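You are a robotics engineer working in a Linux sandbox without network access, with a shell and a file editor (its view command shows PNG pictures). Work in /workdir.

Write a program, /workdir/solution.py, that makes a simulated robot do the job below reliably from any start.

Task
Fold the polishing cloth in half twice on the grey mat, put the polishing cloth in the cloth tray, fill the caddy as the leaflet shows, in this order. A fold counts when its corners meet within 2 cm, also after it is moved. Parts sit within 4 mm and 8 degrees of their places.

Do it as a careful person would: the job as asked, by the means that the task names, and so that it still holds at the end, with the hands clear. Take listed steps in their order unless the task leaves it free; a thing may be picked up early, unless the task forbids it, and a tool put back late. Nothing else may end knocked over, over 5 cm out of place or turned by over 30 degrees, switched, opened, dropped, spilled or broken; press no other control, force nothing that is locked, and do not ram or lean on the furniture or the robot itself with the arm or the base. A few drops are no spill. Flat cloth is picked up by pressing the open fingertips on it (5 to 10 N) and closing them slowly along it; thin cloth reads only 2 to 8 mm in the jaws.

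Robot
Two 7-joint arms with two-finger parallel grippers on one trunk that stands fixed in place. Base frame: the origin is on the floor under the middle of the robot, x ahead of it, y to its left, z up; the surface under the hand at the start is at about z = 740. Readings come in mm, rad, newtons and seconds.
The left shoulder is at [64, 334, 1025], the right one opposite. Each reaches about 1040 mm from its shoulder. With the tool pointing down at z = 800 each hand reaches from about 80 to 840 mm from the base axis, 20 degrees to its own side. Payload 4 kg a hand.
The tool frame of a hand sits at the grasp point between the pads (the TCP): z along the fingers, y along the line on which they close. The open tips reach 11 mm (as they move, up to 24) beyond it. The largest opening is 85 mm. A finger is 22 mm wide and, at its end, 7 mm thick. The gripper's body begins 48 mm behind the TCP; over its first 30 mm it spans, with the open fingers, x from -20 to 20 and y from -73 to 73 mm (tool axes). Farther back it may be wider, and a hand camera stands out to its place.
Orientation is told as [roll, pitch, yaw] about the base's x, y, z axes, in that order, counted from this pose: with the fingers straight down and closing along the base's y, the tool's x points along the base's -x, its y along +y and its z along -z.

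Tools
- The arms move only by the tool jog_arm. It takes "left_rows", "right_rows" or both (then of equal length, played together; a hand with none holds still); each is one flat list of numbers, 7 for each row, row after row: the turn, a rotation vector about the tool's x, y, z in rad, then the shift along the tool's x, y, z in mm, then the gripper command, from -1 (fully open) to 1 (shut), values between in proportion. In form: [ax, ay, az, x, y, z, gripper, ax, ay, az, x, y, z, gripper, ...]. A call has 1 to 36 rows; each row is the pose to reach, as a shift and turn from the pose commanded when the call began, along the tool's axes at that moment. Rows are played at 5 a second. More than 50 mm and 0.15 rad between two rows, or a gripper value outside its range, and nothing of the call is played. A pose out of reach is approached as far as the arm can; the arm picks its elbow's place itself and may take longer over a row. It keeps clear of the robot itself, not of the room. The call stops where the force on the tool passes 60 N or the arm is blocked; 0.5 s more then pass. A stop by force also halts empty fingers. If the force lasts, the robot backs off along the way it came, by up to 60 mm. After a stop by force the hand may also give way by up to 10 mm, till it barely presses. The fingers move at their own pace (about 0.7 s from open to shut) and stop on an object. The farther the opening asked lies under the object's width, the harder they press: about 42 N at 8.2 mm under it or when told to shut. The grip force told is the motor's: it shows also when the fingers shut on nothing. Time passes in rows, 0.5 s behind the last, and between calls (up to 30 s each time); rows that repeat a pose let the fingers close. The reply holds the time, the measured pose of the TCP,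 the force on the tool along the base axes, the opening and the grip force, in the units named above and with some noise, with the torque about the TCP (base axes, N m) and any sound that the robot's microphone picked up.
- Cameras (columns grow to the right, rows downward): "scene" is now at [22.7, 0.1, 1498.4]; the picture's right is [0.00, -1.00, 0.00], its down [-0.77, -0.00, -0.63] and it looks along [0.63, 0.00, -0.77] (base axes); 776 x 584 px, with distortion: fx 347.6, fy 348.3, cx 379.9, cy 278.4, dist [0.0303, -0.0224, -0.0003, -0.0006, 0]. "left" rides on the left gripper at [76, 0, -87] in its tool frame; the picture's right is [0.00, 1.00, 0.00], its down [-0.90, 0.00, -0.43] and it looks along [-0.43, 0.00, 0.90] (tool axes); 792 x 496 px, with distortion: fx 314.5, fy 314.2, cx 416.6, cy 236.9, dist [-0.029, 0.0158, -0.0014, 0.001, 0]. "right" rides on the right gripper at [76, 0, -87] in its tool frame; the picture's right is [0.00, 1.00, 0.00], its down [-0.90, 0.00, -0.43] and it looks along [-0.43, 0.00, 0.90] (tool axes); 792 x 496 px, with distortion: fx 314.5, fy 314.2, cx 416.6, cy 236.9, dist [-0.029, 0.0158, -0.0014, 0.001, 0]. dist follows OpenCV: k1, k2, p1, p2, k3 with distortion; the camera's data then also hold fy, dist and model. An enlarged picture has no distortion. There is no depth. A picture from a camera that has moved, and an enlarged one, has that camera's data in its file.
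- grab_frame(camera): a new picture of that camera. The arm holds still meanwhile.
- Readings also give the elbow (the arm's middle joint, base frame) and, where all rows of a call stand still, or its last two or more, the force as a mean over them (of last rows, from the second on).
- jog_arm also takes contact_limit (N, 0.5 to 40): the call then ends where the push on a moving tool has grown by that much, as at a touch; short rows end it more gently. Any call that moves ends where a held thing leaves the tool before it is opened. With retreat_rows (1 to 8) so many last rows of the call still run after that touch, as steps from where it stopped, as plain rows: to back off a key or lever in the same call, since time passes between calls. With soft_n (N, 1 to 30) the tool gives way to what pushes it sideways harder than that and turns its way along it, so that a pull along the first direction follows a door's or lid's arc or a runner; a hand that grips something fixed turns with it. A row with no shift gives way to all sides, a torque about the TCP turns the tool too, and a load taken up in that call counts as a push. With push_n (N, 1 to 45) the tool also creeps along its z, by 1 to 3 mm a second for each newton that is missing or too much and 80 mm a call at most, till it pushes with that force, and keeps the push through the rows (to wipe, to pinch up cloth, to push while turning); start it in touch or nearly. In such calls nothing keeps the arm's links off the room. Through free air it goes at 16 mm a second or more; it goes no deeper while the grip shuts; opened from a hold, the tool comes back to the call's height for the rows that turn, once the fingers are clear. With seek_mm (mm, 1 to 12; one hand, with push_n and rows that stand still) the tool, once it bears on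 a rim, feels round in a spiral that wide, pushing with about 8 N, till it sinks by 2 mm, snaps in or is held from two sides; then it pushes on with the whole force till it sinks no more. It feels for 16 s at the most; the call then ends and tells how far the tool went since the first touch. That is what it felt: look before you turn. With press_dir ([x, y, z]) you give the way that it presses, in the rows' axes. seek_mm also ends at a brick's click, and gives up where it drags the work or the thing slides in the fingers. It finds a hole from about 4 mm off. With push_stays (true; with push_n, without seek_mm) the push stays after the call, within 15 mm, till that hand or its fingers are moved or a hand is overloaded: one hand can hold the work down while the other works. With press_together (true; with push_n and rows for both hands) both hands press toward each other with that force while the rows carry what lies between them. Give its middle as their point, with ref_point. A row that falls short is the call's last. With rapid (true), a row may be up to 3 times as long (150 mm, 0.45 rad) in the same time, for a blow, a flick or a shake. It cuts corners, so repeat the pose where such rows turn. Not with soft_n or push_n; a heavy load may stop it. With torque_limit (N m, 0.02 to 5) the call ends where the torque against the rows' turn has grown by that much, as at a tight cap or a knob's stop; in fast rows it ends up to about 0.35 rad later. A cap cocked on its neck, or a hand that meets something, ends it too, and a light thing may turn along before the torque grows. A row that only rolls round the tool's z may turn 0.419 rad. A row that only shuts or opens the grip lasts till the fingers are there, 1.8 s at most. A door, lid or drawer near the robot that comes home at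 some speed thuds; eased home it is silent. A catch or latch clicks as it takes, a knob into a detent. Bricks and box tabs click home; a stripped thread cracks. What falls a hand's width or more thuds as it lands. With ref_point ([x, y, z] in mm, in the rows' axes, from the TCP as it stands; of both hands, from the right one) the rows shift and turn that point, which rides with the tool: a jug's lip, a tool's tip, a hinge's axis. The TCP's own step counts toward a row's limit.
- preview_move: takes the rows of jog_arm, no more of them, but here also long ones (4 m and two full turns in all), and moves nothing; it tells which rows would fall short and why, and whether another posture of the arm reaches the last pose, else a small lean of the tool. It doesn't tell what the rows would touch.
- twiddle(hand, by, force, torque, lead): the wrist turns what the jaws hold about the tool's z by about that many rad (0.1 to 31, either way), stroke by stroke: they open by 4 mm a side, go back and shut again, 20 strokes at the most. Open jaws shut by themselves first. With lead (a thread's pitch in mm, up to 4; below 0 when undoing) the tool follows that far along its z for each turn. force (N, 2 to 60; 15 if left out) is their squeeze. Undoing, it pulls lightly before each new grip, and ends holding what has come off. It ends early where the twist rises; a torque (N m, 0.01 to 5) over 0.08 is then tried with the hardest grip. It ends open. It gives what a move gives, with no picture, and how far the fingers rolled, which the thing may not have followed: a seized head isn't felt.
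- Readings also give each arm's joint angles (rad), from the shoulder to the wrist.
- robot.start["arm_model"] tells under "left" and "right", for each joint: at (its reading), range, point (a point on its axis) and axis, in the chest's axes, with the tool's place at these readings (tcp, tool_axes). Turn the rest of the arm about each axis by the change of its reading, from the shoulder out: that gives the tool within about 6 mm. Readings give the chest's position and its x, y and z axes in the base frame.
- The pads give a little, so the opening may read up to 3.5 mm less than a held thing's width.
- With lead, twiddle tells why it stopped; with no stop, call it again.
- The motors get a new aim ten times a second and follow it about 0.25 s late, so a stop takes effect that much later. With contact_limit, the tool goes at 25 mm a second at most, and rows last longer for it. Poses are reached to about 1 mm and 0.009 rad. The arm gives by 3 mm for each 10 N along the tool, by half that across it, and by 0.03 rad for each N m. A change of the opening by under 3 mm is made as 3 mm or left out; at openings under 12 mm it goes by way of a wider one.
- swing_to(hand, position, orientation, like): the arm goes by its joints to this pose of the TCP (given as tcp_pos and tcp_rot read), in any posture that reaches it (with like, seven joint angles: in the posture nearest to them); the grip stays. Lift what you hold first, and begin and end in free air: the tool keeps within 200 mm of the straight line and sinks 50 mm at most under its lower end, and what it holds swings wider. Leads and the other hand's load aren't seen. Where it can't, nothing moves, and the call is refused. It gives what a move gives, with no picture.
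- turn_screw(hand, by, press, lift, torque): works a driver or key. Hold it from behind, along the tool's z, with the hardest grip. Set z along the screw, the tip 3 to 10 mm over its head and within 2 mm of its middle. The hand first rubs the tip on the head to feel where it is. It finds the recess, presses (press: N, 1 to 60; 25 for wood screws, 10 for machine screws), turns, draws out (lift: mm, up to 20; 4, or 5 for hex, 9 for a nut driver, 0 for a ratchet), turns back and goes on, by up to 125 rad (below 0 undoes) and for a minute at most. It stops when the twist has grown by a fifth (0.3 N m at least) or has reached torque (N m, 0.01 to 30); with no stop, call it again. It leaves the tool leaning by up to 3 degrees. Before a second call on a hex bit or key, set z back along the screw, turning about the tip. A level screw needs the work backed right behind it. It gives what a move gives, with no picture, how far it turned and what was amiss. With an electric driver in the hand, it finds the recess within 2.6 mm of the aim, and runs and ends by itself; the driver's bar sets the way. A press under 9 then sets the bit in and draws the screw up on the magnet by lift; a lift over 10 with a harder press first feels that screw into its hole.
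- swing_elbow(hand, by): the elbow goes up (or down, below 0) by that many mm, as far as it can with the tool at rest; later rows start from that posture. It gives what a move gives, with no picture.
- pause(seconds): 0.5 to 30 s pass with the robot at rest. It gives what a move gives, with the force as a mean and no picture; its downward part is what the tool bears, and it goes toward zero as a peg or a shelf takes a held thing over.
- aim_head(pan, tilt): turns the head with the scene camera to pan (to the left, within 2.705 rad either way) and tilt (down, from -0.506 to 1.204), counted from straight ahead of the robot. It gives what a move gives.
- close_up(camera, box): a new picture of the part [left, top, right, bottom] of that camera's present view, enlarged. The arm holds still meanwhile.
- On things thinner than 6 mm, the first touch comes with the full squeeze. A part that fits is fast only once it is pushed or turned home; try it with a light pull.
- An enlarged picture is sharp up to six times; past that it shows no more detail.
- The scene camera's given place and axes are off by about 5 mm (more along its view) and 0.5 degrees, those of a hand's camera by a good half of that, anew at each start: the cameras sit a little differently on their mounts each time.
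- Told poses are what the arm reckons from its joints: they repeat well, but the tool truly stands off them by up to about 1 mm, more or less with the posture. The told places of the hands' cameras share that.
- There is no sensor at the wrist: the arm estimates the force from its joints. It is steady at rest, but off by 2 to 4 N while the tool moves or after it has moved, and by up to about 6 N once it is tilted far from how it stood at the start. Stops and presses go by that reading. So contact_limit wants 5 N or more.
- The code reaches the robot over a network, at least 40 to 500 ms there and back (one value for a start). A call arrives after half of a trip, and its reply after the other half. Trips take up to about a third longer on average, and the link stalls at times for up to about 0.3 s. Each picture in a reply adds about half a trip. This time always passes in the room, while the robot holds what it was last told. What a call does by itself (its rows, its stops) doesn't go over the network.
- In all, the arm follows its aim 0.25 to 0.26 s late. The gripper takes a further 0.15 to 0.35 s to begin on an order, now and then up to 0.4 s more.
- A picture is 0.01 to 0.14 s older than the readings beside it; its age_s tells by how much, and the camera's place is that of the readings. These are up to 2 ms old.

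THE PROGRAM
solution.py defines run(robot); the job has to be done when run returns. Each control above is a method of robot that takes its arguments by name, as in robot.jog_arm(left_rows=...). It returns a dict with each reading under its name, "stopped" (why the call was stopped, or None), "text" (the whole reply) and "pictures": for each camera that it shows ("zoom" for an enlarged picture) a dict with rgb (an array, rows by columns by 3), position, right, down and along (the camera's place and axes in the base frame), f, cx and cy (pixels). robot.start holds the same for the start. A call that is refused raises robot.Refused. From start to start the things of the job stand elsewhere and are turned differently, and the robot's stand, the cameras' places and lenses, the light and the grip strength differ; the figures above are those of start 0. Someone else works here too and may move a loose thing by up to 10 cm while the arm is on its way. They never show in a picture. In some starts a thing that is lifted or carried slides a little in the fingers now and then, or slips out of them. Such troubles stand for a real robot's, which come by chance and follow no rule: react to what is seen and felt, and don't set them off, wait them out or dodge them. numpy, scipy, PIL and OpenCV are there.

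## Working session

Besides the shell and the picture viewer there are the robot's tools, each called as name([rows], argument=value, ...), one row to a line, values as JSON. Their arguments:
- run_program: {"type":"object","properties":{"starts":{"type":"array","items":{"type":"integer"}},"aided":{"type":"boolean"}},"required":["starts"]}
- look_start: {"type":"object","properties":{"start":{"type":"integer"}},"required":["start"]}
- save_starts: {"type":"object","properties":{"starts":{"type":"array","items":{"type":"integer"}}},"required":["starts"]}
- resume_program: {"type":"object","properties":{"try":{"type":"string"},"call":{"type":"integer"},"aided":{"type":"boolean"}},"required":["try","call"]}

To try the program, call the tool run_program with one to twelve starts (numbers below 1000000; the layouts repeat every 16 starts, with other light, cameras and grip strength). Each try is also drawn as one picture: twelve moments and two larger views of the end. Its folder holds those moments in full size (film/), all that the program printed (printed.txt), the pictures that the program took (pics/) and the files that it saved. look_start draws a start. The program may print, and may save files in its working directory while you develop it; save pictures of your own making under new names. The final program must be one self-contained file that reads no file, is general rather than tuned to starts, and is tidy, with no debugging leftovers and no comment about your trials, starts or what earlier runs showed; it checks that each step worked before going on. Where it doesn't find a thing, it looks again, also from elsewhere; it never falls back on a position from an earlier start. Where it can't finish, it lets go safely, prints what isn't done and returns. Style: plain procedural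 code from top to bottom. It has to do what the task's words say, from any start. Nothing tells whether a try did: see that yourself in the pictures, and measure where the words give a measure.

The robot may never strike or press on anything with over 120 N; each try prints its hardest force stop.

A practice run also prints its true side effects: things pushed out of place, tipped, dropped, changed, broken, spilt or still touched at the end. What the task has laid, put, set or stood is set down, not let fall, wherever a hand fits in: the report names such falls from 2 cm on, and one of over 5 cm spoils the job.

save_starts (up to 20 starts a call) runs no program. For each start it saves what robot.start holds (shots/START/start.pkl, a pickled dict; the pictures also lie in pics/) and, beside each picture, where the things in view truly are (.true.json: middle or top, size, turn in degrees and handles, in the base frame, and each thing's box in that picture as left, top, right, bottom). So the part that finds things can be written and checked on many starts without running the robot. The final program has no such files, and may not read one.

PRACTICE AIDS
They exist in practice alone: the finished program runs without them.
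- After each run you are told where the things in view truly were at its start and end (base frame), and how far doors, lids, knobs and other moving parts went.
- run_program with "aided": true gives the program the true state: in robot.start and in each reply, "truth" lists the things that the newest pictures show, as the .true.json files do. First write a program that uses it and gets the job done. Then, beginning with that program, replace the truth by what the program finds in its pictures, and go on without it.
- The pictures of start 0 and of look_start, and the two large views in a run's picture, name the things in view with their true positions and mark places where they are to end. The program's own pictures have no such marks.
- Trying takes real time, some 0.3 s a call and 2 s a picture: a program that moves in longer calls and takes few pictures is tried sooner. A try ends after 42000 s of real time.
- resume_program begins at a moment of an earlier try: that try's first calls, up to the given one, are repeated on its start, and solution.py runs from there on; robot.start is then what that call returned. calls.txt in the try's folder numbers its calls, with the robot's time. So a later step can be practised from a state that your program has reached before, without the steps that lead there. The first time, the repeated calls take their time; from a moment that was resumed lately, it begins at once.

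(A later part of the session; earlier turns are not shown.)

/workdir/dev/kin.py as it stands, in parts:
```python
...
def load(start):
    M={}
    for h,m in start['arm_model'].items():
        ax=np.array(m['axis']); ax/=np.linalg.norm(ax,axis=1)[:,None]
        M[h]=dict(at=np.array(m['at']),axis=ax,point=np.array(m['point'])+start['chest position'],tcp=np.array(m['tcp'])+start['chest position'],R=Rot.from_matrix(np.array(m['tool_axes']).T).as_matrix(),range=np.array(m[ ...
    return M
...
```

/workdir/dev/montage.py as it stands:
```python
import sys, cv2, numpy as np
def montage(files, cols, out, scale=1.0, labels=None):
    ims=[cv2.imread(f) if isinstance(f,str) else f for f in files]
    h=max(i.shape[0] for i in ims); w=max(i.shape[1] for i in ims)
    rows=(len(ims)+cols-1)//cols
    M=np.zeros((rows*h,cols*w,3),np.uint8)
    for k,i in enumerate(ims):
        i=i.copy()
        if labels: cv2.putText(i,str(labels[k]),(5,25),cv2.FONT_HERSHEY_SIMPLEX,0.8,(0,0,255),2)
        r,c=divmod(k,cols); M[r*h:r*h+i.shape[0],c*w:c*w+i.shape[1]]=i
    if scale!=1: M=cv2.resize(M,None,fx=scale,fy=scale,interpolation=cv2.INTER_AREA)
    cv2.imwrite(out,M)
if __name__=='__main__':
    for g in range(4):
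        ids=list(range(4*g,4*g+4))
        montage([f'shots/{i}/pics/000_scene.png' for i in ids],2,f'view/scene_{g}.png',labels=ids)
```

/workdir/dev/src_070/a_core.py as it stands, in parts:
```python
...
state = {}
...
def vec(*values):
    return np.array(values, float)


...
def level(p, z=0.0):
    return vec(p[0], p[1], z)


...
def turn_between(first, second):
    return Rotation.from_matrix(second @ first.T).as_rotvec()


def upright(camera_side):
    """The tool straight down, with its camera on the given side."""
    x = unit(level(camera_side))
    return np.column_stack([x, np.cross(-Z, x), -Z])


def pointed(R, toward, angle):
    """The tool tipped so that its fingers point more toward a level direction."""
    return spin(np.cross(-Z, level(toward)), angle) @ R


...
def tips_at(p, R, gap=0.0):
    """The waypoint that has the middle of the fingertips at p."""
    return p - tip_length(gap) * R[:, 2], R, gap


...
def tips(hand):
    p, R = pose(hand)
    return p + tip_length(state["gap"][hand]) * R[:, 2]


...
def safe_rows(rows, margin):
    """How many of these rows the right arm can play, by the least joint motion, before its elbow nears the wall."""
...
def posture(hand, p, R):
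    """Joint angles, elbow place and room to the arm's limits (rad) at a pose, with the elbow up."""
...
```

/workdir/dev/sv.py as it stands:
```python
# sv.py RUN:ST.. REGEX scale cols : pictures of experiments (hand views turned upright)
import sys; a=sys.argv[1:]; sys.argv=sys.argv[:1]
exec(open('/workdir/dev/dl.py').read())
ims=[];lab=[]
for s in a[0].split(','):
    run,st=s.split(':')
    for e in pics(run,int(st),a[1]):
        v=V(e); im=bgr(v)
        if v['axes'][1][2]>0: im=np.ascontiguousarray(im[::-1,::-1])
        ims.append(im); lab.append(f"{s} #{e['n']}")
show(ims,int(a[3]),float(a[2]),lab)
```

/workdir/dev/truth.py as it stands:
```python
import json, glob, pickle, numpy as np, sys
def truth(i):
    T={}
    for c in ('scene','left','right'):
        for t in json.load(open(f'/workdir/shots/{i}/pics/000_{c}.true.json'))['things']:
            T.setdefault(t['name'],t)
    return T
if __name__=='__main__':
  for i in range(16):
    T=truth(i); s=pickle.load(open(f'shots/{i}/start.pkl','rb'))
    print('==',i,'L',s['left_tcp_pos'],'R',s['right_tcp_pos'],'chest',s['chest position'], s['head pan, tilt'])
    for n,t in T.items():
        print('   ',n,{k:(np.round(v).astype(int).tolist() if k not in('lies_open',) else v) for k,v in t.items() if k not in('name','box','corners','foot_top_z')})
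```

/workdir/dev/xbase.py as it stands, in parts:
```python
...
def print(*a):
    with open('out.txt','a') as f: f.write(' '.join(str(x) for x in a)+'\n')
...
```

View /workdir/view/a.png

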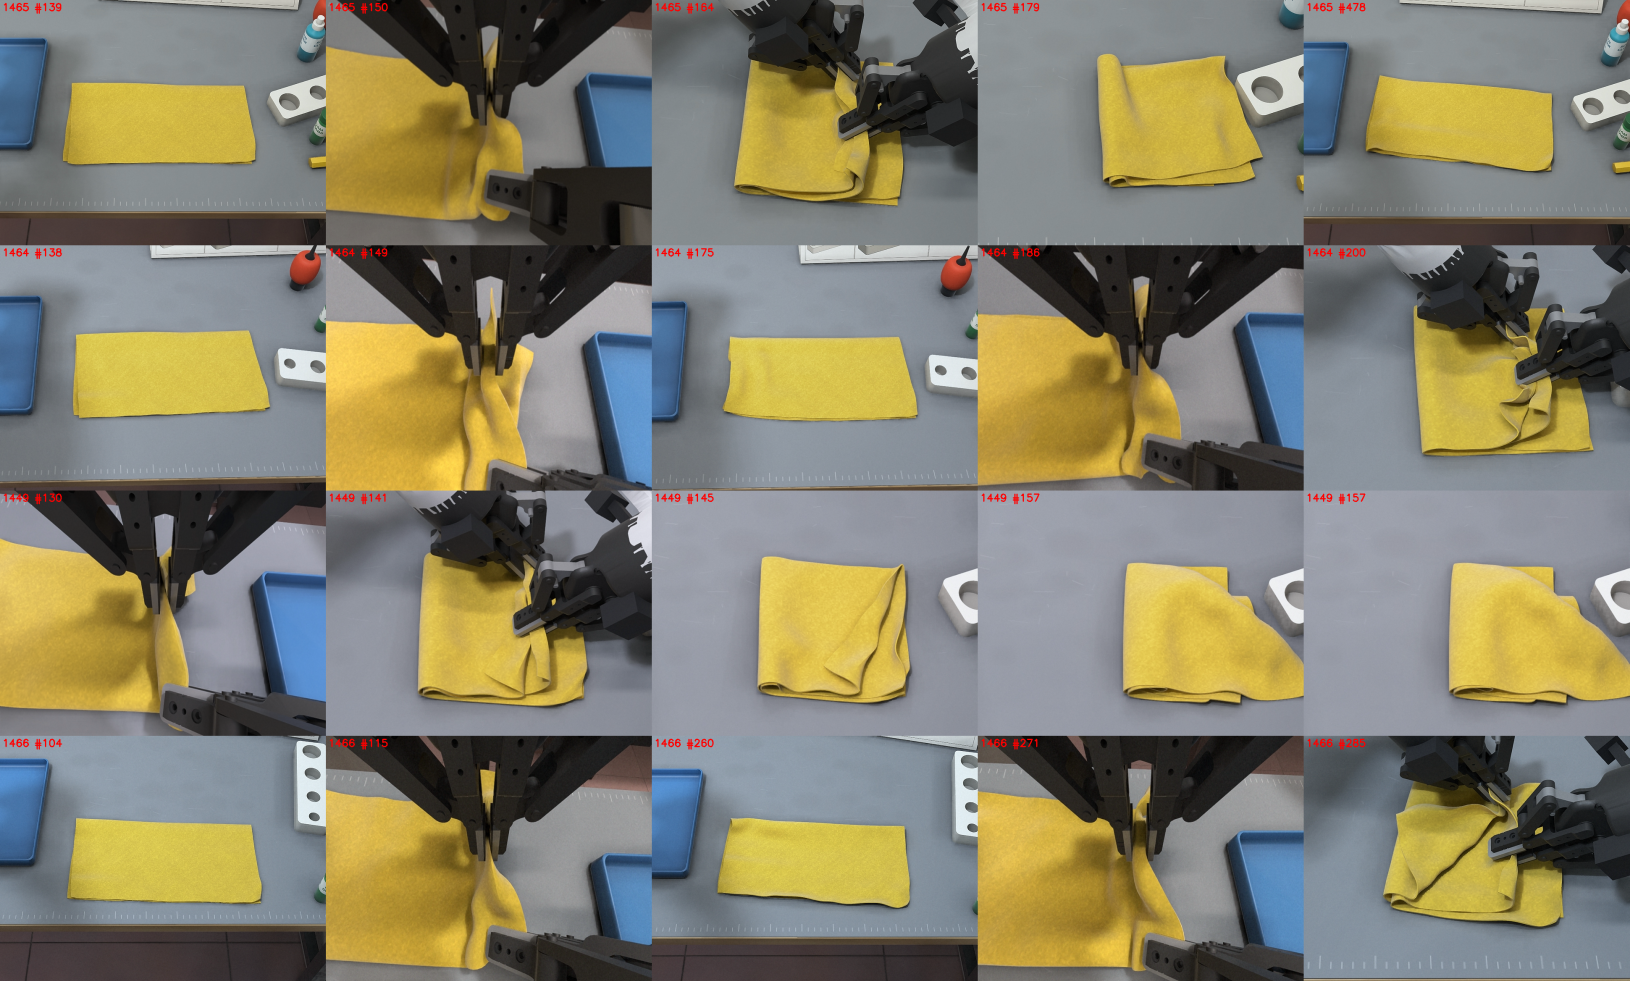

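```bash
cd /workdir && for f in runs/06[789]_start*/out.txt runs/070_start*/out.txt; do w=$(grep -m1 '^calib' $f | awk '{print $NF}'); e=$(grep 'carry<fold_again\|fold_again<fold_cloth' $f | grep -o '|r [^|]*' | grep -o 'e\[[-0-9,]*\]' | tr -d 'e[]' | awk -F, 'BEGIN{m=0}{if($2<m)m=$2}END{print m}'); o=$(grep -m1 '^origin' $f | cut -d' ' -f2); echo -n "$(echo $f | cut -c6-18 | sed 's/_start/:/') $o gap=$(python3 -c "print(round($e-($w)))") ; "; done | fold -w 200
```

```text
067:1408 [451,-22,740] gap=124 ; 067:1410 [395,-24,740] gap=71 ; 067:1412 [503,-122,740] gap=96 ; 067:1413 [452,-22,740] gap=99 ; 067:1414 [395,-23,740] gap=62 ; 067:1415 [395,-23,740] gap=102 ; 067:1
416 [369,-72,740] gap=96 ; 067:1417 [395,-23,740] gap=87 ; 067:1419 [452,-76,740] gap=112 ; 067:1420 [452,-22,740] gap=88 ; 067:1421 [403,-120,740] gap=159 ; 067:1423 [402,-22,740] gap=86 ; 068:1424 [
452,-24,740] gap=85 ; 068:1425 [395,-24,740] gap=88 ; 068:1426 [395,-22,740] gap=122 ; 068:1427 [451,-26,740] gap=96 ; 068:1428 [503,-121,740] gap=141 ; 068:1430 [395,-22,740] gap=71 ; 068:1431 [395,-
21,740] gap=98 ; 068:1433 [395,-22,740] gap=123 ; 068:1434 [405,-23,740] gap=69 ; 068:1436 [455,-22,740] gap=122 ; 068:1438 [402,-69,740] gap=156 ; 068:1439 [403,-20,740] gap=87 ; 069:1440 [452,-24,74
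0] gap=97 ; 069:1443 [451,-23,740] gap=79 ; 069:1444 [503,-124,740] gap=119 ; 069:1445 [450,-24,740] gap=83 ; 069:1446 [395,-22,740] gap=83 ; 069:1448 [368,-71,740] gap=140 ; 069:1449 [395,-23,740] ga
p=97 ; 069:1451 [452,-75,740] gap=116 ; 069:1452 [452,-24,740] gap=80 ; 069:1453 [403,-123,740] gap=179 ; 069:1454 [401,-71,740] gap=150 ; 069:1455 [403,-24,740] gap=100 ; 070:1456 [453,-22,740] gap=9
2 ; 070:1457 [395,-26,740] gap=120 ; 070:1458 [395,-24,740] gap=81 ; 070:1459 [453,-23,740] gap=96 ; 070:1460 [504,-123,740] gap=129 ; 070:1461 [453,-22,740] gap=66 ; 070:1462 [395,-22,740] gap=89 ; 0
70:1463 [395,-25,740] gap=113 ; 070:1464 [369,-73,740] gap=79 ; 070:1465 [395,-24,740] gap=104 ; 070:1466 [404,-21,740] gap=66 ; 070:1467 [455,-75,740] gap=90 ; 
```

```bash
cd /workdir && for f in runs/06[89]_start*/out.txt runs/070_start*/out.txt; do echo -n "$(echo $f | cut -c6-18 | sed 's/_start/:/') $(grep '^pin' $f | cut -d' ' -f2 | tr '\n' ' '); "; done | fold -w 200; echo; n=$(grep -n '^K wiped' runs/070_start1465/out.txt | head -1 | cut -d: -f1); sed -n "$((n-8)),$((n+20))p" runs/070_start1465/out.txt | sed 's/ e\[[-0-9,]*\] j[0-9.]*//g' | cut -c1-190
```

```text
068:1424 [0.4, ; 068:1425 [0.3, ; 068:1426 [-1.9, [1.4, ; 068:1427 [-3.2, [-1.3, ; 068:1428 [-1.8, ; 068:1430 [-0.5, [-2.9, ; 068:1431 [0.6, [-1.0, ; 068:1433 [0.5, ; 068:1434 [-1.4, [-0.6, ; 068:1436
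 [-0.7, [-1.7, ; 068:1438 [-0.9, [-0.2, ; 068:1439 [-1.6, [-3.5, ; 069:1440 [0.7, ; 069:1443 [1.0, ; 069:1444 [-3.0, ; 069:1445 [-3.6, ; 069:1446 [1.6, ; 069:1448 [-1.5, ; 069:1449 [-0.2, ; 069:1451 [
-1.3, ; 069:1452 [0.2, ; 069:1453 [-0.8, [-4.3, [-2.1, ; 069:1454 [-0.1, ; 069:1455 [-1.5, ; 070:1456 [-1.1, ; 070:1457 [-2.1, ; 070:1458 [1.8, ; 070:1459 [-4.8, ; 070:1460 [0.0, ; 070:1461 [-0.8, ; 0
70:1462 [-1.8, ; 070:1463 [1.2, ; 070:1464 [0.8, [-2.4, ; 070:1465 [-0.4, [-1.9, ; 070:1466 [-2.9, [-3.3, [-3.3, ; 070:1467 [-4.1, ; 
#162 [300 2210] swing raise_elbow<carry<fold_again |r [448.9,-84.3,832.8] F[1,3,0] w4.5 right hand out of reach,approached as far as the arm can: row 1
#163 [301 2233] jog_a carry<fold_again<fold_cloth |l [507.7,-126.6,779.7] F[-5,1,0] w3.5 |r [440.0,-143.5,779.4] F[3,1,0] w4.5 
W 3.50 4.50
#164 [301 2236] close fold_again<fold_cloth<succeeds scene
K down [[-7,-97,51],[-13,-151,7],[-19,-149,1],[9,-91,16]] 51.00 73.10
#165 [303 2255] jog_a fold_again<fold_cloth<succeeds |l [510.1,-126.3,783.4] F[-1,1,-2] w25.5 |r [438.6,-142.8,782.0] F[-2,1,0] w25.5 
#166 [306 2277] jog_a fold_again<fold_cloth<succeeds |l [508.7,-138.4,836.6] F[0,0,-1] w25.5 |r [437.3,-194.7,837.1] F[-1,1,-2] w25.5 
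#167 [308 2284] jog_a step_aside<fold_again<fold_cloth |l [415.4,276.2,929.7] F[0,0,0] w29.7 |r [416.6,-325.1,930.6] F[-1,2,0] w29.7 
K wiped [[-22,-156,12],[-13,-151,8],[-19,-149,1],[5,-145,40]] 40.00 46.00
#168 [310 2288] jog_a iron<fold_again<fold_cloth |r [439.9,-155.1,833.4] F[0,0,1] w0.0 
#169 [314 2298] jog_a iron<fold_again<fold_cloth |l [418.9,-44.8,791.7] F[-2,0,0] w0.0 
#170 [315 2315] jog_a iron<fold_again<fold_cloth |l [419.7,-44.9,768.8] F[0,0,8] w0.0 
pin [-0.4, 0.4, 8.3]
#171 [316 2327] jog_a iron<fold_again<fold_cloth |r [470.5,-129.1,792.0] F[-1,1,3] w0.0 
#172 [320 2360] jog_a iron<fold_again<fold_cloth |r [508.0,-183.6,803.0] F[0,1,-1] w0.0 
#173 [321 2376] jog_a iron<fold_again<fold_cloth |r [426.1,-116.3,791.7] F[0,-1,2] w0.0 
#174 [325 2419] jog_a iron<fold_again<fold_cloth |r [433.8,-181.8,802.4] F[-1,1,-1] w0.0 
#175 [326 2432] jog_a iron<fold_again<fold_cloth |r [409.9,-116.3,792.4] F[0,1,2] w0.0 
#176 [329 2469] jog_a iron<fold_again<fold_cloth |r [398.6,-181.3,802.2] F[0,1,-1] w0.0 
#177 [331 2478] jog_a iron<fold_again<fold_cloth |l [418.6,46.2,855.1] F[1,0,0] w0.0 
#178 [335 2487] jog_a step_aside<fold_again<fold_cloth |l [415.7,275.7,929.7] F[0,0,1] w30.1 |r [416.0,-325.1,930.9] F[-1,1,0] w30.1 
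#179 [335 2489] close stray_edges<fold_again<fold_cloth scene
flap 38 18
K flap [[-8,-207,6],[-9,-175,3],[-17,-162,1],[15,-220,5]] 31.00 66.40
#180 [339 2497] jog_a peek<match_top_corner<fold_cloth |r [397.3,-166.6,840.5] F[0,1,1] w85.0 
#181 [339 2499] close peek<match_top_corner<fold_cloth right
#182 [341 2503] jog_a peek<match_top_corner<fold_cloth |r [372.9,-208.6,819.8] F[0,1,0] w85.0 
#183 [341 2504] close peek<match_top_corner<fold_cloth right
P r 4 [5,-199,13] [5,-160] err [-10,21,8] [22,2] mem [-0.32,2.17] rel [[9,-45,5],[8,-13,2],[0,0,0],[32,-58,4]] [3, 2] 66
```

```bash
cd /workdir && cat dev/dl.py | head -60; cat dev/pv.py | head -30
```

```text
import sys,importlib; sys.path.insert(0,'/workdir'); sys.path.insert(0,'/workdir/dev')
import glob
exec(''.join(open(f).read() for f in sorted(glob.glob('/workdir/src/[a-y]_*.py'))),globals())
from logs import load,starts,pic,tr
from montage import montage
from truth import truth
def note(*a): print(*[np.round(x,2) if isinstance(x,(float,np.ndarray)) else x for x in a])
def V(e): return view_of(pic(e))
def bgr(v): return np.ascontiguousarray(v['rgb'][...,::-1])
def show(ims,cols=3,scale=1,lab=None): montage(ims,cols,'/workdir/view/a.png',scale,lab)
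def VV(e):
    v=V(e); f=e.get('fix',{}).get(e['kw']['camera'])
    return develop(corrected(v,f) if f is not None else v)
def pics(run,st,rx):
    import re
    return [e for e in load(run,st) if 'pic' in e and re.search(rx,e['who']+' '+e['kw']['camera'])]
def over(v,name,foot,axis,im=None,col=(255,0,255)):
    im=bgr(v).copy() if im is None else im
    for sh,pr in PARTS[name]['shape']:
        cv2.polylines(im,[cv2.convexHull((project(v,foot+rings(pr)@axes_along(axis).T)*16).astype(np.int32))],True,col,1,cv2.LINE_AA,4)
    return im
def world(st):
    T=truth(st%16); m=vec(*T['grey mat']['top']); state.update(front=m[0]-345,wall=m[1]-458,seated=set(),tried=[],parts={})
    state['leaflet']=vec(m[0]+120,m[1]+35,740),vec(m[0]+120,m[1]-365,740); state['cameras']={'scene':{'place':vec(23,0,1498)}}
    return T
# pv.py RUN ST:N,ST:N.. | all  [filter expr] : peek pictures with truth (dots) and estimates (crosses)
exec(open('/workdir/dev/dl.py').read())
import pickle
def peeks(run,st):
    out=[]; L={e['n']:e for e in load(run,st) if 'pic' in e}
    try: f=open(f'/workdir/runs/{run}_start{st}/peeks.pkl','rb')
    except FileNotFoundError: return []
    while True:
        try: s=pickle.load(f)
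        except EOFError: break
        P=[L[n] for n in sorted(L) if n<=s['n'] and L[n]['kw'].get('camera')==s['hand']][-2:]
        s.update(st=st,run=run,pics=[(g['pic'],g['fix'][s['hand']]) for g in P]); out.append(s)
    return out
def views_of(s): return [develop(corrected(view_of(dict(p,rgb=cv2.imdecode(p['rgb'],1))),f)) for p,f in s['pics']]
def draw(s,v,r=45):
    im=bgr(v).copy(); px=lambda p: tuple(int(x) for x in project(v,p))
    for i,k in enumerate(s['k']): cv2.circle(im,px(k),4,(0,0,255) if i==s['want'][0] else (255,0,0) if i==s['want'][1] else (0,160,0),-1)
    cv2.drawMarker(im,px(s['top']),(0,0,255),1,18,2); cv2.drawMarker(im,px(s['low']),(255,0,0),1,18,2)
    return im[:,100:692]
if __name__=='__main__' and len(sys.argv)>2:
    run=sys.argv[1]; S=[]
    if sys.argv[2]=='all': S=[s for st in starts(run) for s in peeks(run,st) if eval(sys.argv[3])]
    else:
        for a in sys.argv[2].split(','):
            st,n=a.split(':'); S+=[s for s in peeks(run,int(st)) if s['n']==int(n.rstrip('lr')) and (n[-1].isdigit() or s['hand'][0]==n[-1])]
    show([draw(s,v) for s in S for v in views_of(s)],cols=4,scale=0.62,lab=[f"{s['st']}:{s['n']}{s['hand'][0]}" for s in S for _ in (0,1)])
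```

```bash
cd /workdir && cat > dev/p1.py <<'E'
import re,glob,ast,numpy as np
for f in sorted(glob.glob('/workdir/runs/06[89]_start*/out.txt')+glob.glob('/workdir/runs/070_start*/out.txt')):
    o=[];w=None;p=None
    for l in open(f):
        if l.startswith('K wiped') or (l.startswith('K flap') and p is None): w=np.array(ast.literal_eval(l.split()[2]))
        if l.startswith('pin'): p=ast.literal_eval(l[4:])[2]
        if l.startswith('K flap') and p is not None:
            k=np.array(ast.literal_eval(l.split()[2])); i=np.argsort(w[:,2]); o.append(f'{p:.0f}N '+','.join(str(x) for x in (k-w)[i,1])); w=k; p=None
    print(f.split('_start')[1][:4],' | '.join(o),end=' ;; ')
E
python3 dev/p1.py | fold -w 200
```

```text
1424 7N 0,-3,-9,-6 ;; 1425 10N 0,-4,-4,-15 ;; 1426 11N 0,-82,-3,-14 ;; 1427 9N 0,-2,-11,-13 ;; 1428 6N -2,-2,-1,-19 ;; 1430 12N 5,2,4,-8 ;; 1431 7N 0,-6,-11,-28 ;; 1433 17N -6,-1,-10,-12 ;; 1434 8N 1,
1,1,-12 ;; 1436 11N 0,0,-2,3 ;; 1438 12N 0,0,1,-7 ;; 1439 10N 1,-1,-3,-14 ;; 1440 8N 3,1,-2,-6 ;; 1443 10N 0,-3,-5,0 ;; 1444 10N 0,-6,-14,-37 ;; 1445 8N -1,-1,-4,-34 ;; 1446 7N -2,-4,-7,-13 ;; 1448 12
N 3,-7,-22,-32 ;; 1449 7N 0,3,-161,-12 ;; 1451 9N -1,-1,-2,-9 ;; 1452 8N 0,0,1,-20 ;; 1453 12N 0,-1,0,1 | 12N 0,0,0,-1 | 6N -8,-34,-5,-58 ;; 1454 10N 0,-1,-2,-9 ;; 1455 15N 0,-10,-1,-12 ;; 1456 9N 0,-
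5,-15,-3 ;; 1457 10N -2,-5,-6,-7 ;; 1458 10N -1,-73,-6,-8 ;; 1459 13N 0,0,-1,-1 ;; 1460 8N 0,-4,-15,-7 ;; 1461 11N 0,-5,-5,-8 ;; 1462 11N 0,-3,-9,-12 ;; 1463 13N 0,-7,-79,-12 ;; 1464 13N 0,-40,0,-2 | 
11N 0,0,-10,-22 ;; 1465 8N -13,-24,-51,-75 | 9N 0,5,-73,-5 ;; 1466 14N 1,0,-4,-30 | 17N 0,0,0,-3 | 11N 0,-1,-11,-8 ;; 1467 16N 1,-3,-11,-18 ;; 10:- xbase has analytic IK postures(h,p,R) (good to 0.03 rad). j7~0 when camera points away from elbow; use camera outward/inward, never towards elbow. Vertical tool reach on table: <=723 horizontally from shoulder. pinc
```

```bash
cd /workdir && cat > dev/e1.py <<'E'
exec(open('/workdir/dev/dl.py').read())
import pickle
for run,st in (('070',1466),('067',1410),('067',1414)):
    L=load(run,st)
    i=next(i for i,e in enumerate(L) if 'free_hands' in e['who'])
    e=L[i-1]; state.update(pickle.loads(e['state'])); state['now']=e['r']
    print(st,e['who'],e['r']['right_elbow'],state['wall'],np.round(tips('right')-state['origin']))
    if 'fold_again' not in e['who']: continue
    p0,R0=state['aim']['right']
    t=tips('right'); goal=level(t,760)+vec(0,-(t[1]-state['origin'][1])-105,0)
    for lean in (0.9,0.75,0.6,0.45):
        p,R,_=tips_at(goal,pointed(upright(X),Y,lean))
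        rows=[(p0+(p-p0)*k,Rotation.from_rotvec(turn_between(R0,R)*k).as_matrix()@R0,0) for k in (1/3,2/3,1)]
        print(lean,safe_rows(rows,92),safe_rows(rows,62),np.round(posture('right',p,R)[1]))
E
python3 dev/e1.py
```

```text
1466 raise_elbow<carry<fold_again [377.0, -421.1, 1285.9] -487.63576649869674 [ 45. -97.  33.]
0.9 0 1 [ 394. -379. 1277.]
0.75 36 36 [ 371. -349. 1308.]
0.6 36 36 [ 347. -319. 1333.]
0.45 36 36 [ 326. -290. 1349.]Traceback (most recent call last):
  File "/workdir/dev/e1.py", line 5, in <module>
    i=next(i for i,e in enumerate(L) if 'free_hands' in e['who'])
StopIteration
```

```bash
cd /workdir && f=runs/070_start1464/out.txt; n=$(grep -n '^LOST a hand was stopped' $f | head -1 | cut -d: -f1); sed -n "$((n-22)),$((n+8))p" $f | sed 's/ F\[[-0-9,]*\]//g' | cut -c1-250; echo ...; n=$(grep -n '^FAILED make_room' $f | head -1 | cut -d: -f1); sed -n "$((n-8)),$((n+1))p" $f | sed 's/ F\[[-0-9,]*\]//g' | cut -c1-330
```

```text
#389 [780 6755] jog_a step_aside<trail<take_with_both_hands |r [389.1,-369.8,929.8] w30.1 e[154,-298,1434] j0.47 
#390 [786 6819] jog_a carry<trail<take_with_both_hands |l [597.7,114.5,814.2] w1.6 e[362,211,1293] j0.89 
#391 [786 6822] close cloth_outline<trail<take_with_both_hands scene
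truth [[114,61,30],[30,63,8],[18,82,1],[244,108,1]]
#392 [791 6862] jog_a sweep<pinch<pinch_tips |r [397.2,8.4,786.3] w44.0 e[155,-24,1297] j0.77 
#393 [793 6886] jog_a sweep<pinch<pinch_tips |r [398.8,8.1,764.0] w45.0 e[159,-13,1283] j0.75 
F 8.10
#394 [796 6936] jog_a sweep<pinch<pinch_tips |r [415.3,4.3,767.0] w5.3 e[168,-14,1281] j0.78 
W 1 5.30
#395 [800 6991] jog_a carry<carry_abreast<hang |l [347.1,51.1,1124.2] w1.6 e[47,373,1443] j0.66 |r [347.4,-190.0,1123.9] w1.6 e[10,-380,1440] j0.62 
#396 [806 7062] jog_a carry<carry_abreast<hang |l [347.2,110.8,1123.7] w1.6 e[32,403,1438] j0.61 |r [347.6,-249.3,1124.4] w1.6 e[12,-373,1441] j0.63 
taut 213.88 333.37 [-0.5, -2.7, 1.2] [-0.5, 1.3, 0.2]
#397 [808 7080] jog_a carry<carry_abreast<hang |l [347.0,108.3,1123.7] w1.6 e[32,402,1439] j0.62 |r [347.5,-246.7,1124.3] w1.6 e[12,-374,1441] j0.64 
#398 [813 7138] jog_a carry<carry_abreast<lay_out |l [630.3,102.1,814.6] w1.6 e[343,113,1249] j0.86 |r [631.0,-237.8,815.8] w1.6 e[367,-159,1256] j0.85 
#399 [813 7141] close cloth_outline<lay_out<open_out scene
truth [[113,208,6],[14,-53,17],[262,-168,47],[229,88,3]]
edge [133,205,0] [19,-54,0] [8,13,16]
#400 [814 7160] jog_a carry<carry_abreast<take_lowest_tip |l [606.6,108.5,807.4] w1.6 e[366,174,1268] j0.87 |r [610.0,-233.6,812.4] w1.6 e[347,-116,1246] j0.86 
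#401 [816 7170] jog_a release<take_lowest_tip<open_out |l [607.5,108.7,810.3] w23.6 e[365,175,1270] j0.88 
#402 [817 7185] jog_a release<take_lowest_tip<open_out |l [605.7,119.8,880.9] w35.6 e[336,186,1308] j0.79 
tip left [20,-57,0] [0.9,0.45,0] 13.03
#403 [820 7207] jog_a sweep<pinch<pinch_tips |l [449.9,-61.7,865.2] w43.7 e[137,5,1282] j0.88 left hand out of reach,approached as far as the arm can: row 6 (row 6: the arm would meet the other arm; short by 34.0 mm and 0.087 rad)
LOST a hand was stopped on its way to the cloth ['right']
#404 [823 7240] jog_a step_aside<trail<take_with_both_hands |l [389.3,231.0,930.8] w29.4 e[135,223,1425] j0.50 
#405 [831 7314] jog_a carry<trail<take_with_both_hands |r [598.9,-242.4,818.9] w1.6 e[351,-143,1265] j0.85 
#406 [831 7317] close cloth_outline<trail<take_with_both_hands scene
truth [[143,54,4],[22,-100,8],[230,-173,50],[51,-94,2]]
#407 [834 7349] jog_a sweep<pinch<pinch_tips |l [398.2,-42.1,881.2] w43.7 e[105,12,1297] j0.81 left hand out of reach,approached as far as the arm can: row 11 (row 11: the arm would meet the other arm; short by 18.0 mm and 0.105 rad)
LOST a hand was stopped on its way to the cloth ['right']
#408 [838 7379] jog_a step_aside<trail<take_with_both_hands |l [390.5,231.3,931.4] w29.4 e[135,220,1424] j0.51 
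#409 [845 7451] jog_a carry<trail<take_with_both_hands |r [599.2,-242.9,817.8] w1.6 e[352,-134,1257] j0.83 
...
go [393,36,970] 144.98 13 [array([392.7,  35.9, 878.4]), array([392.7,  35.9, 970. ])]
#475 [1003 9145] jog_a go<travel<park |l [393.2,36.5,970.6] w43.7 e[392,353,1282] j0.01 
#476 [1012 9167] swing swing<travel<park<survey |l [300.2,419.6,999.9] w43.7 e[31,329,1445] j0.45 
go [300,420,1000] 266.98 13 [array([300.2, 419.6, 999.9]), array([ 300.,  420., 1000.])]
#477 [1014 9170] jog_a go<travel<park |l [300.4,420.7,1000.1] w43.7 e[32,329,1445] j0.45 
go [549,-242,970] 77.39 13 [array([ 599.01313635, -241.81434222,  871.64584088]), array([ 549.48669729, -241.81434222,  970.        ])]
#478 [1015 9175] jog_a go<travel<park |r [548.8,-242.5,969.6] w36.3 e[284,-401,1374] j0.29 
#479 [1018 9182] swing swing<travel<park<survey |r [497.4,-279.7,1019.5] w36.3 e[208,-485,1387] j0.78 the right upper arm leant on something,up to 15 N stops so far: 1 stopped (right hand): the arm was blocked; the commanded pose is now the measured one
FAILED make_room the right arm was stopped on its way
#480 [1020 9187] swing swing<travel<park<survey |r [491.2,-280.2,1028.8] w36.3 e[198,-485,1391] j0.82 the right upper arm leant on something,up to 61 N hardest press of base,trunk or arm so far: 52 N stops so far: 2 stopped (right hand): the arm was blocked (upper arm on something outside); the commanded pose is now the measured
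```

```bash
cd /workdir && python3 dev/sv.py 070:1464 'cloth_outline.*(trail|lay_out|take_any|take_near_c)' 0.3 7; grep -c . /dev/null; cat src/e_paths.py
```

```text
0


# ---------------------------------------------------------------- keeping clear

def hand_spheres(gap):
    """The hand and wrist as balls (x, y, z, radius) in the tool's frame; the fingertips come first."""
    reach, half = tip_length(gap), gap / 2
    pairs = [(5, half + 3.5, reach - 6, 6), (-5, half + 3.5, reach - 6, 6), (0, half + 5, reach - 22, 12),
             (0, half + 14, reach - 45, 16), (0, 31 + half / 2, -62, 21), (0, 14, -68, 20), (58, 28, -168, 30)]
    single = [(0, 0, -118, 40), (0, 0, -160, 46), (0, 0, -205, 46), (0, 0, -255, 48), (80, 0, -98, 30), (55, 0, -130, 26)]
    return np.array([(x, side * y, z, r) for x, y, z, r in pairs for side in (1, -1)] + single)


def part_spheres(name, foot, axis):
    heights, radii = np.array([ring for _, profile in PARTS[name]["shape"] for ring in profile]).T
    along = np.linspace(8, heights[-1] - 6, 9)
    return np.column_stack([foot + along[:, None] * axis, np.interp(along, heights, radii) + 1])


def caddy_spheres(middle, angle):
    points = np.array([(x, y, -14) for x in np.linspace(-88, 88, 11) for y in (-15, 0, 15)])
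    return np.column_stack([middle + points @ spin(Z, angle).T, np.full(len(points), 16)])


def hole(name):
    """The middle of the floor of the part's hole."""
    middle, angle = state["caddy"]
    return middle + PARTS[name]["hole"][0] * heading(angle) - HOLE_DEPTH * Z


def obstacles(*without):
    """The leaflet, the caddy and the parts as balls."""
    left, right = state["leaflet"]
    back = np.cross(unit(left - right), Z)
    spheres = [[(*(left + (right - left) * k + (17 + 0.5 * z) * back + z * Z), 18)
                for k in np.linspace(0.035, 0.965, 14) for z in range(15, 260, 30)]]
    if "caddy" not in without:
        spheres.append(caddy_spheres(*state["caddy"]))
    spheres += [part_spheres(name, *place) for name, place in state["parts"].items() if name not in without]
    spheres += [part_spheres(name, hole(name), Z) for name in state["seated"] if name not in without]
    return np.vstack(spheres)


def distance(spheres, others):
    return float(np.min(cdist(spheres[:, :3], others[:, :3]) - spheres[:, 3:] - others[:, 3]))


def elbow_room(hand, p, R):
    """How far the elbow keeps from the wall, toward which it drifts when the wrist is nearly straight."""
    angles, elbow, _ = posture(hand, p, R)
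    return elbow[1] - state["wall"] - 58 - 200 * max(0.62 - angles[5], 0)


def clearance(hand, p, R, gap, others, load=None, spare=0.08):
    """How far the arm and its load keep from the room; far below zero where it can't reach."""
    _, elbow, room = posture(hand, p, R)
    if room < spare:
        return -100 + 100 * room
    own = hand_spheres(gap) if load is None else np.vstack([hand_spheres(gap), load])
    own[:, :3] = p + own[:, :3] @ R.T
    arm = np.column_stack([np.linspace(p - WRIST_TO_TCP * R[:, 2], elbow, 4), np.full(4, 58)])
    above = np.min(own[6:20, 2] - own[6:20, 3]) - TABLE
    own = np.vstack([own, arm])
    return min(distance(own, others), np.min(own[:, 1] - own[:, 3]) - state["wall"], above, elbow_room(hand, p, R))


def open_air(hand, p, R, height):
    """A place for the hand, near p, that is high and well away from the wall and the leaflet."""
    wrist_side = max(WRIST_TO_TCP * R[1, 2] - 70, 0)
    spot = vec(min(p[0], state["front"] + 300), max(p[1], state["wall"] + 200 + wrist_side), height)
    shifts = sorted((vec(x, y, 0) for x in range(-400, 401, 25) for y in (0, 50, 100)), key=norm)
    return next((spot + shift for shift in shifts if posture(hand, spot + shift, R)[2] > 0.2), spot)


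def go(hand, p, R, gap, others, load):
    """Go to a pose by the lowest way that is clear."""
    p0, R0 = state["aim"][hand]
    turn, spare = turn_between(R0, R), 0.08 if posture(hand, p0, R0)[2] > 0.08 else -1

    def clear(way):
        poses = [(a + (b - a) * k, Rotation.from_rotvec(turn * (s + (t - s) * k)).as_matrix() @ R0)
                 for (a, s), (b, t) in zip([(p0, 0)] + way, way) for k in np.linspace(0, 1, 2 + int(norm(b - a) / 25))]
        return min(clearance(hand, *at, gap, others, load, spare) for at in poses)

    wanted = min(15, *(clearance(hand, *at, gap, others, load, spare) for at in ((p0, R0), (p, R)))) - 2
    ways = [[(level(p0, max(p0[2], z)), 0), (level(p, max(p[2], z)), 1)] for z in (0, max(p0[2], p[2]), 900, 940, 980)]
    for z in (900, 990):
        first, last = open_air(hand, p0, R0, max(p0[2], z)), open_air(hand, p, R, max(p[2], z))
        ways += [[(last, 1)], [(first, 0), (last, 1)], [(level(p0, first[2]), 0), (first, 0), (last, 1), (level(p, last[2]), 1)]]
    best = (-np.inf, None)
    for way in ways:
        best = max(best, (clear(way + [(p, 1)]), way), key=lambda option: option[0])
        if best[0] > wanted:
            break
    note('go', p, best[0], wanted, [w[0] for w in best[1]]) #dbg
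    need(best[0] > min(wanted, 0) - 5, f"there is no clear way for the {hand} hand")
    way = [(a, Rotation.from_rotvec(turn * s).as_matrix() @ R0, gap) for a, s in best[1] if min(norm(a - p0), norm(a - p)) > 1]
    need(move({hand: way + [(p, R, gap)]}, step=45 if load is None else 30, hold=1), f"the {hand} hand was stopped on its way")


def travel(hand, p, R, gap, carried=None):
    """Go to a pose round whatever is in the way; large turns are made high up, by the joints."""
    others, load = obstacles(carried), state["load"] if carried else None
    p0, R0 = state["aim"][hand]
    wound = abs(posture(hand, p, R)[0][6] - joints(hand)[6]) > 2.2
    if elbow_strayed(hand) > 70 or wound or norm(turn_between(R0, R)) > 0.75:
        height = 1010 if carried else 970
        if p0[2] < height - 5 or p0[1] < state["wall"] + 160:
            go(hand, open_air(hand, p0, R0, height), R0, state["gap"][hand], others, load)
        try:
            swing(hand, open_air(hand, p, R, max(height, p[2])), R)
        except state["robot"].Refused:
            swing(hand, vec(430, SIDE[hand] * 250, 1030), upright(X))
            swing(hand, open_air(hand, p, R, max(height, p[2])), R)
    go(hand, p, R, gap, others, load)


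def park(hand, carried=None):
    """Take the hand to where it hides nothing of the mat from the head."""
    p = vec(215, -320, 1000) if hand == "right" else vec(300, 420, 1000)
    if norm(state["aim"][hand][0] - p) > 10:
        travel(hand, p, upright(X), state["gap"][hand], carried)
```

```bash
cd /workdir && grep -l 'leant on' runs/0[4-7]*/out.txt | tr '\n' ' '; f=runs/070_start1464/out.txt; grep '^calib' $f | head -1 | cut -c1-150; grep -h 'leant on\|^#4[89][0-9]' $f | sed 's/ F\[[-0-9,]*\]//g; s/stops so far.*//' | cut -c1-210 | head -24; python3 - <<'E'
exec(open('/workdir/dev/dl.py').read())
for e in load('070',1464):
    if e['n'] in (389,405,470,474,478,479,480): print(e['n'],e['who'][:30],e['r'].get('right_joint angles'),e['r'].get('right_tcp_rot'),np.round(e['kw'].get('like',[]),2))
E
```

```text
runs/070_start1464/out.txt calib [[469,249,740],[413,-268,768]] [-0,-0,7] [-2,-2,-10] 249.49 -536.60
#479 [1018 9182] swing swing<travel<park<survey |r [497.4,-279.7,1019.5] w36.3 e[208,-485,1387] j0.78 the right upper arm leant on something,up to 15 N 
#480 [1020 9187] swing swing<travel<park<survey |r [491.2,-280.2,1028.8] w36.3 e[198,-485,1391] j0.82 the right upper arm leant on something,up to 61 N hardest press of base,trunk or arm so far: 52 N 
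#481 [1022 9194] swing swing<travel<park<survey |r [485.6,-274.4,1031.6] w36.3 e[188,-474,1399] j0.83 the right upper arm leant on something,up to 64 N hardest press of base,trunk or arm so far: 59 N 
#482 [1024 9199] swing swing<travel<park<survey |r [463.1,-279.7,1048.0] w36.3 e[154,-485,1405] j0.82 the right upper arm leant on something,up to 59 N hardest press of base,trunk or arm so far: 59 N 
#483 [1025 9204] swing swing<travel<park<survey |r [457.6,-280.9,1052.4] w36.3 e[146,-484,1407] j0.81 the right upper arm leant on something,up to 58 N hardest press of base,trunk or arm so far: 59 N 
#484 [1027 9209] swing swing<travel<park<survey |r [447.7,-278.8,1058.1] w36.3 e[133,-485,1409] j0.78 the right upper arm leant on something,up to 52 N hardest press of base,trunk or arm so far: 59 N 
#485 [1029 9214] swing swing<travel<park<survey |r [439.2,-277.7,1062.5] w36.3 e[121,-485,1411] j0.76 the right upper arm leant on something,up to 48 N hardest press of base,trunk or arm so far: 59 N 
#486 [1030 9219] swing swing<travel<park<survey |r [432.6,-276.8,1065.4] w36.3 e[114,-485,1413] j0.75 the right upper arm leant on something,up to 50 N hardest press of base,trunk or arm so far: 59 N 
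#487 [1032 9223] swing swing<travel<park<survey |r [423.4,-276.9,1069.5] w36.3 e[102,-485,1414] j0.73 the right upper arm leant on something,up to 57 N hardest press of base,trunk or arm so far: 59 N 
#488 [1034 9227] swing swing<travel<park<survey |r [402.6,-284.1,1073.2] w36.3 e[73,-485,1416] j0.67 the right upper arm leant on something,up to 40 N hardest press of base,trunk or arm so far: 59 N 
#489 [1038 9237] swing swing<travel<park<survey |r [214.9,-320.4,1000.5] w36.3 e[-78,-347,1422] j0.26 the right upper arm leant on something,up to 32 N hardest press of base,trunk or arm so far: 59 N 
#490 [1040 9239] jog_a go<travel<park |r [215.1,-319.6,999.4] w36.3 e[-76,-347,1422] j0.26 hardest press of base,trunk or arm so far: 59 N 
#491 [1040 9241] close survey<make_room<succeeds scene
#492 [1040 9246] close find_tray_again<make_room<succeeds scene
#493 [1040 9248] close cloth_outline<take_any_tip<take_with_both_hands scene
#494 [1045 9254] jog_a step_aside<take_any_tip<take_with_both_hands |l [388.8,230.5,930.1] w29.4 e[158,321,1434] j0.53 |r [389.4,-369.0,929.9] w30.4 e[147,-335,1437] j0.48 hardest press of base,trunk or arm so 
#495 [1048 9261] jog_a sweep<pinch<pinch_tips |r [401.2,-102.7,784.5] w44.3 e[219,-119,1352] j0.53 hardest press of base,trunk or arm so far: 59 N 
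#496 [1050 9271] jog_a sweep<pinch<pinch_tips |r [402.8,-101.7,762.5] w45.6 e[235,-114,1341] j0.52 hardest press of base,trunk or arm so far: 59 N 
#497 [1053 9303] jog_a sweep<pinch<pinch_tips |r [419.5,-91.8,765.6] w2.5 e[237,-111,1337] j0.57 hardest press of base,trunk or arm so far: 59 N 
#498 [1055 9316] jog_a carry<take_any_tip<take_with_both_hands |r [418.8,-91.1,874.3] w2.5 e[173,-146,1386] j0.66 hardest press of base,trunk or arm so far: 59 N 
#499 [1056 9332] jog_a step_aside<trail<take_with_both_hands |l [388.8,229.2,930.2] w29.4 e[158,320,1434] j0.53 hardest press of base,trunk or arm so far: 59 N 
389 step_aside<trail<take_with_bot [0.391, 0.229, 0.627, 2.056, -0.175, 0.911, 0.337] [-0.005, -0.002, -3.136] []
405 carry<trail<take_with_both_han [0.595, 0.951, 0.972, 1.527, -0.995, 1.187, -0.909] [-0.031, -0.15, 1.613] []
470 cloth_outline<trail<take_with_ None None []
474 release<free_hands<succeeds [2.845, -0.813, 2.416, 1.435, 0.536, 1.084, -2.054] [-0.01, -0.038, 1.602] []
478 go<travel<park [2.766, -0.604, 2.327, 1.478, 0.419, 1.227, -2.021] [-0.01, -0.038, 1.602] []
479 swing<travel<park<survey [2.269, -0.548, 1.904, 1.63, 0.335, 1.216, -1.651] [-0.112, -0.199, 1.887] [ 0.08 -0.33 -0.    2.27 -0.    1.2  -0.08]
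480 swing<travel<park<survey [2.232, -0.529, 1.871, 1.637, 0.321, 1.225, -1.613] [-0.128, -0.194, 1.922] [ 0.08 -0.33 -0.    2.27 -0.    1.2  -0.08]
```

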